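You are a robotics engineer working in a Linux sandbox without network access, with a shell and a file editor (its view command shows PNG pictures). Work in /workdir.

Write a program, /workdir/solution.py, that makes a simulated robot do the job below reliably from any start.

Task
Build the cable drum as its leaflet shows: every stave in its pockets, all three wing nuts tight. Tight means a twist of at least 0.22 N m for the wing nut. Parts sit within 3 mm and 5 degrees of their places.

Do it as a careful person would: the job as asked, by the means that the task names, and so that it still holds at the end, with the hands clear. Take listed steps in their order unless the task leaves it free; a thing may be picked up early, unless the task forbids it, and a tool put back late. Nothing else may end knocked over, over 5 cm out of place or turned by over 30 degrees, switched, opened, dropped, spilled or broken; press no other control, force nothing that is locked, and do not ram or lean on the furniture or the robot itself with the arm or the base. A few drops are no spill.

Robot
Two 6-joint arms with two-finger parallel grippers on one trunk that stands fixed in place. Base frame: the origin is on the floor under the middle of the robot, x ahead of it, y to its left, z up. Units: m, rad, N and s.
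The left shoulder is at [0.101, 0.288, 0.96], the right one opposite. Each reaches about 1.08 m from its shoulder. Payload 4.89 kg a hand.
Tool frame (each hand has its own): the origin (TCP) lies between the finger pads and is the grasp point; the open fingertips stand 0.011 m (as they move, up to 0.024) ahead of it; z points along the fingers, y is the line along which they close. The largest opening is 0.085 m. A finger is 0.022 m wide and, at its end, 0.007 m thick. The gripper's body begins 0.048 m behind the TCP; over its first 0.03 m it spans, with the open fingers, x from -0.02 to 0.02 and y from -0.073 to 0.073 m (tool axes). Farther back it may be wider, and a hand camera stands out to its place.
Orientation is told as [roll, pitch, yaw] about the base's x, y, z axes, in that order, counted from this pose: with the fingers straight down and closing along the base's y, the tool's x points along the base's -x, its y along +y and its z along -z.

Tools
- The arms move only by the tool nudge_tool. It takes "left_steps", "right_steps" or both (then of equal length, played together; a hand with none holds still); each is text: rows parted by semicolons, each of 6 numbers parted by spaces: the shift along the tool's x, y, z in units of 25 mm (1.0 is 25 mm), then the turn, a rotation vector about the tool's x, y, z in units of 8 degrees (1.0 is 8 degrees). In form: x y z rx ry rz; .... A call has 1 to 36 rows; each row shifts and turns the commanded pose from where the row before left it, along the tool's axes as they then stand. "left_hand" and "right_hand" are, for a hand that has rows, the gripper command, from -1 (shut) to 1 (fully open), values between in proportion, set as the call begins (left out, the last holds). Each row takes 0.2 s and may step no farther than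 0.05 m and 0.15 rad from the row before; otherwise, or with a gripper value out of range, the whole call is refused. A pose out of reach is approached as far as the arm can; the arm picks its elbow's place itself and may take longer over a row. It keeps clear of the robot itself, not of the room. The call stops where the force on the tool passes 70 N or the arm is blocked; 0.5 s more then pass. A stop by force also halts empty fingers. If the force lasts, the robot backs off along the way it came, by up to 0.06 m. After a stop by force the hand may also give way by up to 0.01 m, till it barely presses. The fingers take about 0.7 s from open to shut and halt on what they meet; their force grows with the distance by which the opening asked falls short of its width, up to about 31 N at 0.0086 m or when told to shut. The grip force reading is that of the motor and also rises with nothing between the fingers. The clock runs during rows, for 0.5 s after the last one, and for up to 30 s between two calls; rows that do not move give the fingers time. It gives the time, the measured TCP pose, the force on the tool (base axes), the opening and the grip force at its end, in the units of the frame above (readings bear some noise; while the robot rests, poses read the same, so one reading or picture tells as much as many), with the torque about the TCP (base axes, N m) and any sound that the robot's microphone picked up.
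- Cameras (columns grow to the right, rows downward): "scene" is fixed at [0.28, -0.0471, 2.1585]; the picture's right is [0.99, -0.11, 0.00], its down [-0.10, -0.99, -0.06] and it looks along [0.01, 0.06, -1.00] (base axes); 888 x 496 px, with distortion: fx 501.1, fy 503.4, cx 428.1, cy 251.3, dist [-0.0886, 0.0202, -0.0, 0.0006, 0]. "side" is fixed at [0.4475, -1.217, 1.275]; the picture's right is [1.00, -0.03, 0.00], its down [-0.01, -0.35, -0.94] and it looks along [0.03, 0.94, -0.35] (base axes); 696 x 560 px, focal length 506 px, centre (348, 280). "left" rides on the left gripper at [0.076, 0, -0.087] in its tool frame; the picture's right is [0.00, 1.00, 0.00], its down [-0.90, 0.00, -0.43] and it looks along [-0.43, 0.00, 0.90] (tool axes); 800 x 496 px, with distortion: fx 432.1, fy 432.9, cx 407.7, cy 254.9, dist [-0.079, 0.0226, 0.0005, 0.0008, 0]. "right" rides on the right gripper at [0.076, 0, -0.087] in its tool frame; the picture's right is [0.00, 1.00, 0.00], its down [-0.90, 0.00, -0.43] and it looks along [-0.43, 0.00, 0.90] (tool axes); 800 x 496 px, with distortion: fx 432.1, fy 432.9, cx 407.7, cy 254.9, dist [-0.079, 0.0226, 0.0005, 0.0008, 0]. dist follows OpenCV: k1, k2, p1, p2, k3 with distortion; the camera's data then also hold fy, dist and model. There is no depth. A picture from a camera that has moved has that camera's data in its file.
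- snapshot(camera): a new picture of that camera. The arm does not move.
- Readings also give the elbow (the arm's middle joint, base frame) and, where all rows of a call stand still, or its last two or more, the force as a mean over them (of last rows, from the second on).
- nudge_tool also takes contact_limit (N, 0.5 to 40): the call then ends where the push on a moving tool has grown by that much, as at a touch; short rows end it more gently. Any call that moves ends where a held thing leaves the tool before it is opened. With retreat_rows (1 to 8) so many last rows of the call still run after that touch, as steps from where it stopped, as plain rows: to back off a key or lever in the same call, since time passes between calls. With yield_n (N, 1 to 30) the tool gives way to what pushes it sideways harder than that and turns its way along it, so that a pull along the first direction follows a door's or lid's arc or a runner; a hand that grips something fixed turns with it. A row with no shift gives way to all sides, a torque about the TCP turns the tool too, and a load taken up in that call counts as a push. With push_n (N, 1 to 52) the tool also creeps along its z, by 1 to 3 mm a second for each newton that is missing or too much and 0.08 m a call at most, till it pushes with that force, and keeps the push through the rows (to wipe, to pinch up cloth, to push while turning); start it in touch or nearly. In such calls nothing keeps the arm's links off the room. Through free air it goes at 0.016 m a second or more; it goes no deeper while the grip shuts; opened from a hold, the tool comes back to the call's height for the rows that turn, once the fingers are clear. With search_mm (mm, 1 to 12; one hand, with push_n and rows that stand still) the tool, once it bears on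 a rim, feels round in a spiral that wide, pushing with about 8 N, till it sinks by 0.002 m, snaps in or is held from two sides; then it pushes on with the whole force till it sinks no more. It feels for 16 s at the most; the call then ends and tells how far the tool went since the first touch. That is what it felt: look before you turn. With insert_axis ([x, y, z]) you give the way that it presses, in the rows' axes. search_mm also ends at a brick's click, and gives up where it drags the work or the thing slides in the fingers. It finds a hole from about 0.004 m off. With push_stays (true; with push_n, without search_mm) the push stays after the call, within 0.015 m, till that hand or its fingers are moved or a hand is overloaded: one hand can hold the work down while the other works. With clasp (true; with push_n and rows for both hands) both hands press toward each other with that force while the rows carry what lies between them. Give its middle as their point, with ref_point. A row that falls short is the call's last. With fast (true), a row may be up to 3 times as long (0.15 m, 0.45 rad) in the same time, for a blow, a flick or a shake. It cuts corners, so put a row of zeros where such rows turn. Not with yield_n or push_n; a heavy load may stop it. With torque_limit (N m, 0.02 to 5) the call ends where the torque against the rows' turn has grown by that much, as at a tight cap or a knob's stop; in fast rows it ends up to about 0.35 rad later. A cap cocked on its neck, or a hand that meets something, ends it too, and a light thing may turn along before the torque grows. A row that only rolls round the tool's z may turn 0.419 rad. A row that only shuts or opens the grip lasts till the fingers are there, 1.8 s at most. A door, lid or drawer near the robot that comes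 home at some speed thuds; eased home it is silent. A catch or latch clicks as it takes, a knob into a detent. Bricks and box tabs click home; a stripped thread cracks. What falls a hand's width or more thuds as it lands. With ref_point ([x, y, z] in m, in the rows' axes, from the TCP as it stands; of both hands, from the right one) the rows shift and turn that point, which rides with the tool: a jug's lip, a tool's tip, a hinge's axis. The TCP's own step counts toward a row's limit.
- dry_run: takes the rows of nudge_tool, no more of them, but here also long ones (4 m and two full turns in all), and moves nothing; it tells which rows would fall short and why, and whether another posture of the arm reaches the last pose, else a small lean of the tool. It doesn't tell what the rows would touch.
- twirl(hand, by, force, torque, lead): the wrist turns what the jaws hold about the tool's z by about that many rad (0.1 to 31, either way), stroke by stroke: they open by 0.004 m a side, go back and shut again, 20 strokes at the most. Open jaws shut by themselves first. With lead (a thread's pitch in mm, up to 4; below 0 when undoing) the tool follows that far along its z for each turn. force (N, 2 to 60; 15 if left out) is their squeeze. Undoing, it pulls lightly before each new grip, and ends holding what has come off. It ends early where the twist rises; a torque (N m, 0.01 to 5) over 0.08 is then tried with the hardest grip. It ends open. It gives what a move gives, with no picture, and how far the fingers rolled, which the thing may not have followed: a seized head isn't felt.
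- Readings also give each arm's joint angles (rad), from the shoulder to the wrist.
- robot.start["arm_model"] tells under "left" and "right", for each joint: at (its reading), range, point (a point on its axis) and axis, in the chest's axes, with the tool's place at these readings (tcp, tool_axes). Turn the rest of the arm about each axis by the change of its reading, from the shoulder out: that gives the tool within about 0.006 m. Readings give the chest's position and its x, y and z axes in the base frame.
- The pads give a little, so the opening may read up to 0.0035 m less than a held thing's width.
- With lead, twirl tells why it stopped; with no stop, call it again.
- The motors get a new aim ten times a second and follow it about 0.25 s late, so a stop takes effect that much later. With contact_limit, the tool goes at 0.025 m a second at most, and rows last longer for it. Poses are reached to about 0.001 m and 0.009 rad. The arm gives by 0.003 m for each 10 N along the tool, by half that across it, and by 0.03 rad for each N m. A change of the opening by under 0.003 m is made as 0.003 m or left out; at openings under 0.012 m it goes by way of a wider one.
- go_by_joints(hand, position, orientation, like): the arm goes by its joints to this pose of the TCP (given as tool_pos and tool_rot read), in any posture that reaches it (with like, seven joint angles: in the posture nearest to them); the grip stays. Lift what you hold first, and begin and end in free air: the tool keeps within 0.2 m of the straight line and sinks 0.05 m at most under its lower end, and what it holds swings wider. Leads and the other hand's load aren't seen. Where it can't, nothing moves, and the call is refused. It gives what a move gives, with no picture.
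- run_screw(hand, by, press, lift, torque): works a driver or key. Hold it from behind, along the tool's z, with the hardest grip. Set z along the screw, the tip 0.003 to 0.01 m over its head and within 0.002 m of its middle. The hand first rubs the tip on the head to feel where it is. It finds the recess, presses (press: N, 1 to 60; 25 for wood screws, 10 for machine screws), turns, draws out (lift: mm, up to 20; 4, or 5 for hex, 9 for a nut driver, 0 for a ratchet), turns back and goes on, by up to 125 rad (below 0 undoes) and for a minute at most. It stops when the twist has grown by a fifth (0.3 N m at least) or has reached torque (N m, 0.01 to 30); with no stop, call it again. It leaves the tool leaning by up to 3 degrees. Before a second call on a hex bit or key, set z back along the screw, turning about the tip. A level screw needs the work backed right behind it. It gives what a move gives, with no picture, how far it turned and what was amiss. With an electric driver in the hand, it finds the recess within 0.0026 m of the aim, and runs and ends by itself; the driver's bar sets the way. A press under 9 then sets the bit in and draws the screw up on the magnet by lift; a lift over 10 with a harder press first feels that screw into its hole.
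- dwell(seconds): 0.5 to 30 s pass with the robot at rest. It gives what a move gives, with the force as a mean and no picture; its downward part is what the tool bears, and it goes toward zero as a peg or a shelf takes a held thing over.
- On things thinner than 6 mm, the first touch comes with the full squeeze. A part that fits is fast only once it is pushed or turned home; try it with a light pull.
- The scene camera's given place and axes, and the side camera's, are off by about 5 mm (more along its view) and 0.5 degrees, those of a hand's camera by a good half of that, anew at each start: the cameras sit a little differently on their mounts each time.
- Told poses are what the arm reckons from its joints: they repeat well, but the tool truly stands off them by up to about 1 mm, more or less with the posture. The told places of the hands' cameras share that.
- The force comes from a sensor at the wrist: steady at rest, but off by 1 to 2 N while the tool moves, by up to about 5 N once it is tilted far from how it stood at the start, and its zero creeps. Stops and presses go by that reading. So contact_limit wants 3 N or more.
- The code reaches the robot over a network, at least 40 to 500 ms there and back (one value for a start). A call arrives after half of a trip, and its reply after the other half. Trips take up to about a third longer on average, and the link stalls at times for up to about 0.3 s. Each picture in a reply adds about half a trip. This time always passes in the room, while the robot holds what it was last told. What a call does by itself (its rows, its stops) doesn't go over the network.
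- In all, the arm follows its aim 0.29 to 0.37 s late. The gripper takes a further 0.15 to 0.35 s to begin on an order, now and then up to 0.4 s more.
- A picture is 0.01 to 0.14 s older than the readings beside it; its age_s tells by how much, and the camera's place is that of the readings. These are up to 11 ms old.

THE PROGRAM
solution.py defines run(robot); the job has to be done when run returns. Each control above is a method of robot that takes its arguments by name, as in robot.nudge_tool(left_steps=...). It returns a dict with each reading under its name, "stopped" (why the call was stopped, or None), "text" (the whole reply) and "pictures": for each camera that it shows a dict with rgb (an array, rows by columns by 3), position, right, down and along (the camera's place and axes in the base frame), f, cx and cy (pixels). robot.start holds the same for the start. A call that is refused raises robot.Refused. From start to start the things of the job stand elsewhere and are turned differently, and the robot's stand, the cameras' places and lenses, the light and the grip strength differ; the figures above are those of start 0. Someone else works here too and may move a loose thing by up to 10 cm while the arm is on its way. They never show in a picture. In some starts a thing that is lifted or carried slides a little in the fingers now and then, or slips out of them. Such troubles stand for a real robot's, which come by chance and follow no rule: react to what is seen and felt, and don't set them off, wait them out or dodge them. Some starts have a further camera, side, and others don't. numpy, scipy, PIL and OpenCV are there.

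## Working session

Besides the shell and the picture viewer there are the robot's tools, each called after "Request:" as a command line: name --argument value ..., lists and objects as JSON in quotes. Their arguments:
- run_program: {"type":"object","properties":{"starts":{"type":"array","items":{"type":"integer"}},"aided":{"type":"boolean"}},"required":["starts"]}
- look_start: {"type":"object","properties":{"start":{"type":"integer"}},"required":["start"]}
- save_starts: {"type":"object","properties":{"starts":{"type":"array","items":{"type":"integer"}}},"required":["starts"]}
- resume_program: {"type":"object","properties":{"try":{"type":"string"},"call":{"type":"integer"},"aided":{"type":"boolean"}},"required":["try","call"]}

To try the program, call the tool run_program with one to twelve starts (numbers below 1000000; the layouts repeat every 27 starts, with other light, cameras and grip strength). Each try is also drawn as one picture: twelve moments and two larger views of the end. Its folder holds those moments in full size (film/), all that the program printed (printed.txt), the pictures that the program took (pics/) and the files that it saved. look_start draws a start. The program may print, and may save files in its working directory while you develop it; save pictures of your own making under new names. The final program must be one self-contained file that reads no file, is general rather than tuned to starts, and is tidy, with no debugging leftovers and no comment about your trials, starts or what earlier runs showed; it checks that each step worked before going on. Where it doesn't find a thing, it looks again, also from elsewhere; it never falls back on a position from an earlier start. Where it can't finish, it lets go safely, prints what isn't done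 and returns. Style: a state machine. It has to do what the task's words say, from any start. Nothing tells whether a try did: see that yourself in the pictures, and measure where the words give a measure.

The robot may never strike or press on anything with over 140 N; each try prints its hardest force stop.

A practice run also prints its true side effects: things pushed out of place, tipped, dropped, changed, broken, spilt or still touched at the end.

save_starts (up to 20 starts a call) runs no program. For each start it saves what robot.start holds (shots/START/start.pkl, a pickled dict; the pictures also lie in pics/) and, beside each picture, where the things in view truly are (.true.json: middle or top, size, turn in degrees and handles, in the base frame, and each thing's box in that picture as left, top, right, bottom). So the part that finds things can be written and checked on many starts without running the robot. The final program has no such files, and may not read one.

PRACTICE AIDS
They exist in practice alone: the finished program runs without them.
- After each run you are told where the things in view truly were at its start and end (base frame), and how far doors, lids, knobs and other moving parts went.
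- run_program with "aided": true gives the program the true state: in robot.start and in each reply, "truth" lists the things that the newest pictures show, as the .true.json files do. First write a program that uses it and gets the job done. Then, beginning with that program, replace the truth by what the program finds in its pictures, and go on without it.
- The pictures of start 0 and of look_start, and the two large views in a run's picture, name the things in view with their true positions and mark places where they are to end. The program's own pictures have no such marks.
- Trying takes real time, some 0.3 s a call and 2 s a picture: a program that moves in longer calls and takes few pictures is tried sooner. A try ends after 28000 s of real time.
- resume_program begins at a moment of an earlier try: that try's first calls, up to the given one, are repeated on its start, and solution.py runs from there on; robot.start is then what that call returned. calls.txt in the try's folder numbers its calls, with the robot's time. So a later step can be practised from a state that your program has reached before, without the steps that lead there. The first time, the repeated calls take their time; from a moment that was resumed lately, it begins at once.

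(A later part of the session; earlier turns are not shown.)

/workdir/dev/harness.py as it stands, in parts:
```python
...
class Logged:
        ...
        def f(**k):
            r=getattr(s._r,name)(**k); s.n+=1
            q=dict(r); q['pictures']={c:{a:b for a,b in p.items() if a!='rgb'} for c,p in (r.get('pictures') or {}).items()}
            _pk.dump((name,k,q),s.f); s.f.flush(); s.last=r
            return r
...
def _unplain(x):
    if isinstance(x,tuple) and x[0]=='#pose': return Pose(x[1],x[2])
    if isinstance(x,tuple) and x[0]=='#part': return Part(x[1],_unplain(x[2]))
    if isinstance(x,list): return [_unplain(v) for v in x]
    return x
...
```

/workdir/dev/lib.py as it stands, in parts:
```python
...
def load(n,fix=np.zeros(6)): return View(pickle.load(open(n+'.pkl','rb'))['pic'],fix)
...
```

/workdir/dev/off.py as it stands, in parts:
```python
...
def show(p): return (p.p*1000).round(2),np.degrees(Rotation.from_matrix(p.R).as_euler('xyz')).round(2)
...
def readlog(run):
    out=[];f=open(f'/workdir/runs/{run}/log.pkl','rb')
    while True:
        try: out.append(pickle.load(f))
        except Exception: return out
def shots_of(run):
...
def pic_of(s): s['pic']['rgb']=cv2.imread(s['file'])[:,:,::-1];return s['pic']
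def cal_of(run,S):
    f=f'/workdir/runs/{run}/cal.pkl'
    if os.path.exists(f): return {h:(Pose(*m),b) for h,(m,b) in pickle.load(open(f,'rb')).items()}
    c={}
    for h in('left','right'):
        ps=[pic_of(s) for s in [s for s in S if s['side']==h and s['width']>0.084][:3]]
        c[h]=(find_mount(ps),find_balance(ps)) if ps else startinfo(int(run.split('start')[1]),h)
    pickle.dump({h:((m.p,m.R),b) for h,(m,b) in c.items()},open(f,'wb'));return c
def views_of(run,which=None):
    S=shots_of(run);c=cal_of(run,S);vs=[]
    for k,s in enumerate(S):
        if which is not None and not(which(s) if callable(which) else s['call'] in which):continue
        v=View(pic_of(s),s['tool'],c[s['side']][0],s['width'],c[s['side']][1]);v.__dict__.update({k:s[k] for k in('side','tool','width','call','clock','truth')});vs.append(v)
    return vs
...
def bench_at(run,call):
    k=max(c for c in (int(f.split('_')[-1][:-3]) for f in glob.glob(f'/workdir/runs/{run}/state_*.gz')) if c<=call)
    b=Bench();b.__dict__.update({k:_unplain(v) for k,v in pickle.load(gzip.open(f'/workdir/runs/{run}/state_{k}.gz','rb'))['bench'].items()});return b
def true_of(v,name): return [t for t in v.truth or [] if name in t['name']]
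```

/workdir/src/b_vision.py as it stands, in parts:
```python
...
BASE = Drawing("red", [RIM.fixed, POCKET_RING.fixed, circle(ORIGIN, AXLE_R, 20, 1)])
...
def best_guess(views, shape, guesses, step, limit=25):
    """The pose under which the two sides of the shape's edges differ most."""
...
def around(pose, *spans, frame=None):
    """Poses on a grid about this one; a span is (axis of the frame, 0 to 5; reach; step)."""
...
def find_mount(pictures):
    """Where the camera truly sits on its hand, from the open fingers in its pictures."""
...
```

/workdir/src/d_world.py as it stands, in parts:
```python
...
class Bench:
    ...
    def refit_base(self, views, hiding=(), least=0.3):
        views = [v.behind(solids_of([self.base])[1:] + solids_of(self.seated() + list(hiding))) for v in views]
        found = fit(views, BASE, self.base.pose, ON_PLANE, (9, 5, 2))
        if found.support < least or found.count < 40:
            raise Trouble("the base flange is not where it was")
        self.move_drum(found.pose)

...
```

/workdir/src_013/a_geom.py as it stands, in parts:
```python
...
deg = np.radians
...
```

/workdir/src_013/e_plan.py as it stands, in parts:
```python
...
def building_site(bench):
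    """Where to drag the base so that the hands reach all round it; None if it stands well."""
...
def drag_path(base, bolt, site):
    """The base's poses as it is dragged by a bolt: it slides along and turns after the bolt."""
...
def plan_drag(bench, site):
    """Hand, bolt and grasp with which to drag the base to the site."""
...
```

View /workdir/v/a.png

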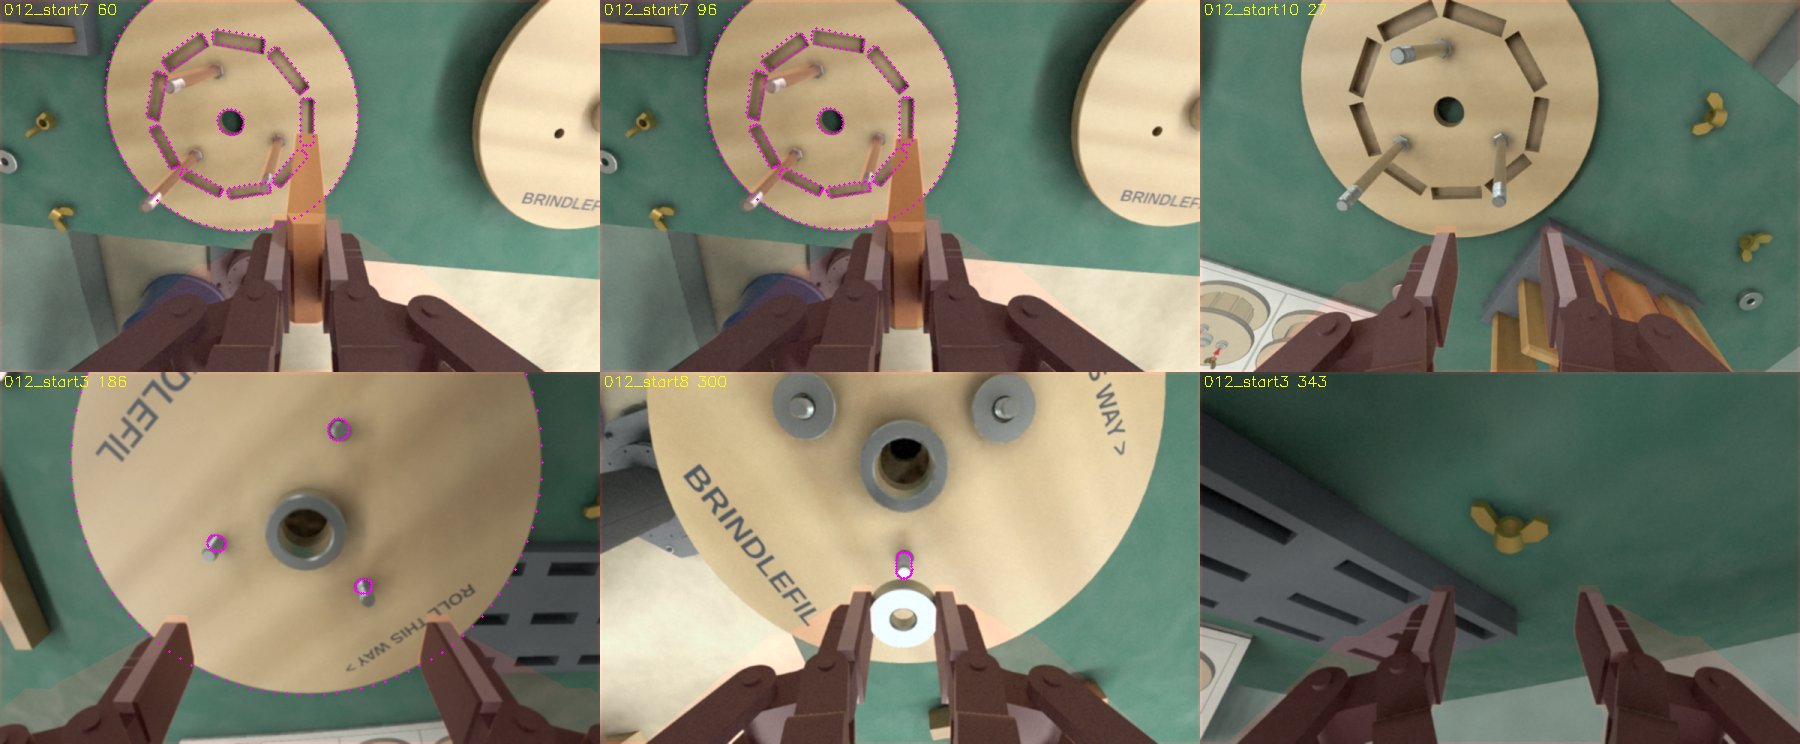

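```bash
cd /workdir && grep -n -A12 "def refit_base" src_012/*.py | cut -c1-200; cat > /tmp/cl2.py <<'E'
exec(open('/workdir/dev/off.py').read())
run='012_start10';v,=views_of(run,[27]);b=bench_at(run,19);b.z_felt=True
b.refit_base(views_of(run,[21]));print(show(b.base.pose))
site=building_site(b);side,bolt,R=plan_drag(b,site);path=drag_path(b.base.pose,bolt,site);print(show(path[-1]),bolt)
guesses = around(path[-1], (0, 0.021, 0.003), (1, 0.021, 0.003), (5, deg(16), deg(2)))
g=best_guess([v], BASE, guesses, 0.003, 60);print(show(g));b.base.pose=g
try:b.refit_base([v]);print(show(b.base.pose))
except Trouble as e:print(e)
print([(t['centre'],t['yaw']) for t in true_of(v,'bolted')])
E
python3 /tmp/cl2.py
```

```text
src_012/d_world.py:77:    def refit_base(self, views, hiding=()):
src_012/d_world.py-78-        bolts = [self.base.pose(piece) for piece in PIECES["base"][1:]]
src_012/d_world.py-79-        views = [v.behind(bolts + solids_of(self.seated() + list(hiding))) for v in views]
src_012/d_world.py-80-        found = fit(views, BASE, self.base.pose, ON_PLANE, (9, 5, 2))
src_012/d_world.py-81-        if found.support < 0.35 or found.count < 40:
src_012/d_world.py-82-            raise Trouble("the base flange is not where it was")
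src_012/d_world.py-83-        self.move_drum(found.pose)
src_012/d_world.py-84-
src_012/d_world.py-85-    def refit_bolts(self, views):
src_012/d_world.py-86-        """Follow the base by the tips of its bolts, which no stave hides."""
src_012/d_world.py-87-        guesses = around(self.base.pose, (0, 0.006, 0.001), (1, 0.006, 0.001), (5, deg(5), deg(1)))
src_012/d_world.py-88-        found = fit(views, BOLT_ENDS, best_guess(views, BOLT_ENDS, guesses, 0.001), ON_PLANE, (3, 2))
src_012/d_world.py-89-        if found.support < 0.35 or found.count < 20:
(array([786.32, -46.79, 754.  ]), array([ 0.  ,  0.  , 72.18]))
(array([750.,  -4., 754.]), array([ 0.  ,  0.  , 88.44])) [0.0503 0.     0.    ]
(array([756.  ,  -4.16, 754.  ]), array([ 0.  ,  0.  , 90.44]))
(array([754.67,  -2.65, 754.  ]), array([ 0.  ,  0.  , 91.31]))
[([0.754, -0.003, 0.806], 121.0)]
```

```bash
cd /workdir && diff src_012/b_vision.py src/b_vision.py | cut -c1-170 | head -90; cat > /tmp/cl3.py <<'E'
exec(open('/workdir/dev/off.py').read())
for run,c,k in (('012_start7',60,None),('012_start10',27,None)):
    k=max(x for x in (int(f.split('_')[-1][:-3]) for f in glob.glob(f'/workdir/runs/{run}/state_*.gz')) if x<=c)
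    d=pickle.load(gzip.open(f'/workdir/runs/{run}/state_{k}.gz','rb'))
    S=shots_of(run);cal=cal_of(run,S)
    for h in cal: print(run,h,show(_unplain(d['arms'][h][0])),show(cal[h][0]),d['arms'][h][1],cal[h][1])
    log=readlog(run);print(log[c][2]['text'][:600]);print({k:v for k,v in log[c][2].items() if k not in('text','truth')})
E
python3 /tmp/cl3.py | cut -c1-900
```

```text
23,24c23,27
<         masks = {"is_warm": warm > 0.2, "is_grey": (bare > 0.13) & (warm <= 0.2), "is_mat": (bare <= 0.13) & (warm <= 0.2)}
<         self.images.update({name: mask.astype(np.float32) for name, mask in masks.items()}, colour=self.rgb,
---
>         red, _, blue = cv2.split(cv2.GaussianBlur(self.rgb, (0, 0), 0.8))
>         amber = np.clip(14 * (0.52 - blue / (red + 1)), -1, 1)      # staves and nuts are more amber than the flanges
>         masks = {"is_warm": warm > 0.2, "is_grey": (bare > 0.13) & (warm <= 0.2), "is_mat": (bare <= 0.13) & (warm <= 0.2),
>                  "is_amber": (warm > 0.2) & (amber > 0.3), "is_wood": (warm > 0.2) & (amber <= 0.3)}
>         self.images.update({name: mask.astype(np.float32) for name, mask in masks.items()}, colour=self.rgb, amber=amber,
132a136,154
> class Block:
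>     """A convex part known by all the edges that face the camera."""
> 
>     def __init__(self, corners):
>         hull = ConvexHull(corners)
>         self.channel = "colour"
>         self.creases = [(*corners[np.intersect1d(hull.simplices[i], hull.simplices[j])], hull.equations[[i, j]])
>                         for i, near in enumerate(hull.neighbors) for j in near
>                         if i < j and hull.equations[i, :3] @ hull.equations[j, :3] < 0.999]
> 
>     def edges(self, view, pose):
>         eye, found = pose.inv()(view.camera.p), [np.zeros((0, 3, 3))]
>         for a, b, planes in self.creases:
>             count = int(min(12, np.linalg.norm(np.subtract(*view.project(pose([a, b])))) / 4))
>             if count > 2 and (planes @ np.r_[eye, 1] > 0.001).any():
>                 found.append(line(a, b, count, unit(np.cross(b - a, a - eye))))
>         return np.concatenate(found)
> 
> 
177a200
> STAVE_CLOSE = Block(stave_corners())
218c241
<     def placed(x):
---
>     def posed(x):
222c245
<         now = placed(x)
---
>         now = posed(x)
226c249
<         seen = [seek(v, shape, placed(x), reach) for v in views]
---
>         seen = [seek(v, shape, posed(x), reach) for v in views]
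233c256,260
<     return Fit(placed(x), count / max(1, sum(s[3] for s in seen)), count)
---
>     return Fit(posed(x), count / max(1, sum(s[3] for s in seen)), count)
> 
> 
> def best_fit(fits):
>     return max(fits, key=lambda f: f.count * f.support)
273a301,324
> 
> 
> def placed(p, R, points):
>     """The points under each of many poses, which are given as an array of places and an array of turns."""
>     return points @ R.transpose(0, 2, 1) + p[:, None]
> 
> 
> def evolve(score, p, R, shift, turn, flock=200, brood=12):
>     """Random search: the best poses of each region are shaken ever more gently. Gives (score, pose), the best first."""
>     rng, value = np.random.default_rng(0), score(p, R)
>     order = np.argsort(-value)
>     regions = np.round(np.c_[p / (3 * shift), np.abs(R[:, 2]) / (3 * turn)])
>     order = order[np.sort(np.unique(regions[order], axis=0, return_index=True)[1])]
>     for scale in np.geomspace(1, 0.06, 30):
>         order = order[:int(flock * max(scale, 0.3))]
>         p, R, value = p[order], R[order], value[order]
>         ps = np.repeat(p, brood, 0) + rng.normal(0, shift * scale, (len(p) * brood, 3))
>         Rs = Rotation.from_rotvec(rng.normal(0, turn * scale, ps.shape)).as_matrix() @ np.repeat(R, brood, 0)
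>         values = score(ps, Rs)
>         best = values.reshape(-1, brood).argmax(1) + np.arange(len(p)) * brood
>         better = values[best] > value
>         p[better], R[better], value[better] = ps[best[better]], Rs[best[better]], values[best[better]]
>         order = np.argsort(-value)
>     return [(value[i], Pose(p[i], R[i])) for i in order]
012_start7 left (array([ 73.1 ,  -0.13, -81.96]), array([-25.34,  -0.08,  89.87])) (array([ 72.99,  -0.12, -85.53]), array([-25.24,  -0.04,  89.91])) [1.0666 1.     0.9098] [1.0643 1.     0.91  ]
012_start7 right (array([ 76.27,   2.22, -86.42]), array([-25.39,   0.01,  89.98])) (array([ 76.19,   2.18, -86.48]), array([-25.33,   0.02,  89.97])) [0.9961 1.     0.9178] [0.9961 1.     0.9178]
taken
{'stopped': None, 'taken': '', 'pictures': {'left': {'position': array([ 0.8354, -0.0704,  1.0702]), 'right': array([ 0.1087, -0.9941, -0.0027]), 'down': array([-0.8979, -0.0994,  0.4288]), 'along': array([-0.4265, -0.0442, -0.9033]), 'f': 432.1, 'cx': 407.7, 'cy': 254.9, 'fy': 432.9, 'dist': array([-0.079 ,  0.0226,  0.0005,  0.0008,  0.    ]), 'model': 'radial', 'age_s': 0.032}}}
012_start10 left (array([ 78.35,   3.13, -82.89]), array([-25.6 ,   0.  ,  89.99])) (array([ 78.42,   2.89, -84.54]), array([-25.65,  -0.05,  89.81])) [0.9493 1.     1.047 ] [0.9493 1.     1.0474]
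012_start10 right (array([ 78.05,  -0.53, -89.63]), array([-25.65,   0.09,  90.03])) (array([ 78.16,  -0.57, -89.56]), array([-25.73,   0.09,  90.02])) [0.9567 1.     1.0441] [0.9567 1.     1.0441]
taken
{'stopped': None, 'taken': '', 'pictures': {'left': {'position': array([0.6859, 0.008 , 1.0277]), 'right': array([-0.4974,  0.8676,  0.0025]), 'down': array([0.7843, 0.4485, 0.4287]), 'along': array([ 0.3708,  0.2152, -0.9035]), 'f': 432.1, 'cx': 407.7, 'cy': 254.9, 'fy': 432.9, 'dist': array([-0.079 ,  0.0226,  0.0005,  0.0008,  0.    ]), 'model': 'radial', 'age_s': 0.019}}}
```

```bash
cd /workdir && diff <(grep -A16 "^def find_mount" src_012/b_vision.py) <(grep -A16 "^def find_mount" src/b_vision.py); ls -la --time-style=full-iso src_012/b_vision.py runs/012_start7/log.pkl runs/012_start7/cal.pkl src_013/b_vision.py; cat > /tmp/mt.py <<'E'
exec(open('/workdir/dev/off.py').read())
for run in sorted(glob.glob('/workdir/runs/01[23]_start*')):
    run=os.path.basename(run);S=shots_of(run)
    d=pickle.load(gzip.open(sorted(glob.glob(f'/workdir/runs/{run}/state_*.gz'),key=os.path.getmtime)[-1],'rb'))
    for h,n in(('left',4),('right',3)):
        P=[pic_of(s) for s in S if s['side']==h and s['width']>0.084]
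        out=[find_mount(P[:n])]+[find_mount([p]) for p in P[:n]]+([find_mount(P[n:2*n])] if len(P)>n+2 else [])
        print(run,h,'run',(_unplain(d['arms'][h][0]).p*1000).round(1),'all',(out[0].p*1000).round(1),'z:',[m and round(m.p[2]*1000,1) for m in out[1:]],flush=True)
E
timeout 550 python3 /tmp/mt.py
```

```text
-rw-r--r-- 1 agent agent    569 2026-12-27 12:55:31.956106174 +0000 runs/012_start7/cal.pkl
-rw-r--r-- 1 agent agent 814737 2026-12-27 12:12:48.743701180 +0000 runs/012_start7/log.pkl
-rw-r--r-- 1 agent agent  15314 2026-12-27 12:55:15.191051942 +0000 src_012/b_vision.py
-rw-r--r-- 1 agent agent  16467 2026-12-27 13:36:36.350660182 +0000 src_013/b_vision.py
012_start10 left run [ 78.3   3.1 -82.9] all [ 78.5   2.9 -84.5] z: [np.float64(-84.6), np.float64(-84.6), np.float64(-84.6), np.float64(-84.6), np.float64(-84.5)]
012_start10 right run [ 78.1  -0.5 -89.6] all [ 78.2  -0.6 -89.6] z: [np.float64(-89.7), np.float64(-89.7), np.float64(-89.7), np.float64(-89.6)]
012_start11 left run [ 72.4   0.5 -83.8] all [ 72.3   0.4 -83.8] z: [np.float64(-83.7), np.float64(-83.7), np.float64(-83.7), np.float64(-83.7), np.float64(-83.8)]
012_start11 right run [ 78.    2.  -84.3] all [ 78.    2.  -84.3] z: [np.float64(-84.3), np.float64(-84.3), np.float64(-84.3), np.float64(-84.3)]
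012_start12 left run [ 75.5  -1.8 -89.3] all [ 75.4  -1.9 -89.3] z: [np.float64(-89.2), np.float64(-89.2), np.float64(-89.2), np.float64(-89.2), np.float64(-89.3)]
012_start12 right run [ 78.4   1.3 -86.9] all [ 78.3   1.3 -86.9] z: [np.float64(-86.8), np.float64(-86.8), np.float64(-86.9), np.float64(-86.9)]
012_start3 left run [ 73.7  -4.  -88.6] all [ 73.8  -4.  -88.6] z: [np.float64(-88.7), np.float64(-88.6), np.float64(-88.7), np.float64(-88.6), np.float64(-88.6)]
012_start3 right run [ 76.   -0.1 -82.5] all [ 76.   -0.  -82.5] z: [np.float64(-82.5), np.float64(-82.5), np.float64(-82.5), np.float64(-82.5)]
012_start4 left run [ 75.8   0.3 -88.7] all [ 75.8   0.1 -88.6] z: [np.float64(-88.6), np.float64(-88.6), np.float64(-88.8), np.float64(-88.7), np.float64(-88.6)]
012_start4 right run [ 76.   -1.2 -85.9] all [ 76.   -1.2 -85.8] z: [np.float64(-85.9), np.float64(-85.9), np.float64(-85.9), np.float64(-85.7)]
012_start5 left run [ 73.6  -1.1 -84.2] all [ 73.5  -1.1 -84.2] z: [np.float64(-84.2), np.float64(-84.2), np.float64(-84.2), np.float64(-84.2), np.float64(-84.3)]
012_start5 right run [ 78.3  -1.2 -85.3] all [ 78.3  -1.3 -85.3] z: [np.float64(-85.3), np.float64(-85.3), np.float64(-85.3), np.float64(-85.9)]
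012_start7 left run [ 73.1  -0.1 -82. ] all [ 73.   -0.1 -85.6] z: [np.float64(-85.4), np.float64(-85.4), np.float64(-85.4), np.float64(-85.4), np.float64(-85.5)]
012_start7 right run [ 76.3   2.2 -86.4] all [ 76.2   2.2 -86.5] z: [np.float64(-86.4), np.float64(-86.4), np.float64(-86.4), np.float64(-86.4)]
012_start8 left run [ 73.4   1.1 -86.9] all [ 73.3   1.2 -87. ] z: [np.float64(-86.9), np.float64(-86.9), np.float64(-86.9), np.float64(-86.9), np.float64(-87.0)]
012_start8 right run [ 73.3  -1.3 -78.5] all [ 73.4  -1.3 -78.4] z: [np.float64(-78.5), np.float64(-78.5), np.float64(-78.5), np.float64(-78.5)]
013_start13 left run [ 75.1  -3.4 -88.5] all [ 75.1  -3.4 -88.5] z: [np.float64(-88.3), np.float64(-88.3), np.float64(-88.2), np.float64(-88.3), np.float64(-88.7)]
013_start13 right run [ 76.6  -3.  -83.9] all [ 76.6  -3.  -83.9] z: [np.float64(-83.9), np.float64(-83.8), np.float64(-83.9), np.float64(-84.2)]
013_start14 left run [ 79.   -0.2 -83.6] all [ 79.   -0.2 -83.6] z: [np.float64(-83.4), np.float64(-83.4), np.float64(-83.4), np.float64(-83.5), np.float64(-83.6)]
013_start14 right run [ 74.5  -0.2 -91.3] all [ 74.5  -0.2 -91.3] z: [np.float64(-91.3), np.float64(-91.3), np.float64(-91.3), np.float64(-91.2)]
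013_start15 left run [ 71.9   2.8 -82.9] all [ 71.9   2.8 -82.9] z: [np.float64(-83.0), np.float64(-83.0), np.float64(-83.0), np.float64(-83.0), np.float64(-83.0)]
013_start15 right run [ 73.6  -2.4 -88.8] all [ 73.6  -2.4 -88.8] z: [np.float64(-88.8), np.float64(-88.8), np.float64(-88.8), np.float64(-88.7)]
013_start16 left run [ 74.7   1.5 -84.5] all [ 74.7   1.5 -84.5] z: [np.float64(-84.4), np.float64(-84.4), np.float64(-84.3), np.float64(-84.4), np.float64(-84.5)]
013_start16 right run [ 79.2  -1.5 -90.7] all [ 79.2  -1.5 -90.7] z: [np.float64(-90.8), np.float64(-90.8), np.float64(-90.8), np.float64(-90.8)]
013_start17 left run [ 77.6  -1.2 -89.7] all [ 77.6  -1.2 -89.7] z: [np.float64(-89.8), np.float64(-89.8), np.float64(-89.8), np.float64(-89.8), np.float64(-89.7)]
013_start17 right run [ 76.   -2.  -89.9] all [ 76.   -2.  -89.9] z: [np.float64(-90.0), np.float64(-89.9), np.float64(-90.0), np.float64(-89.9)]
013_start18 left run [ 77.6   0.1 -88.3] all [ 77.6   0.1 -88.3] z: [np.float64(-88.3), np.float64(-88.3), np.float64(-88.3), np.float64(-88.3), np.float64(-88.3)]
013_start18 right run [ 76.6  -2.7 -88. ] all [ 76.6  -2.7 -88. ] z: [np.float64(-88.1), np.float64(-88.0), np.float64(-88.1), np.float64(-87.9)]
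013_start19 left run [ 72.9  -0.  -85.4] all [ 72.9  -0.  -85.4] z: [np.float64(-85.3), np.float64(-85.3), np.float64(-85.4), np.float64(-85.4), np.float64(-85.4)]
013_start19 right run [ 78.1   1.7 -87. ] all [ 78.1   1.7 -87. ] z: [np.float64(-87.0), np.float64(-87.0), np.float64(-87.0), np.float64(-87.0)]
013_start20 left run [ 77.3  -0.8 -85. ] all [ 77.3  -0.8 -85. ] z: [np.float64(-85.0), np.float64(-85.0), np.float64(-84.9), np.float64(-85.0), np.float64(-85.3)]
013_start20 right run [ 77.7  -2.3 -91.7] all [ 77.7  -2.3 -91.7] z: [np.float64(-91.7), np.float64(-91.7), np.float64(-91.7), np.float64(-92.1)]
```

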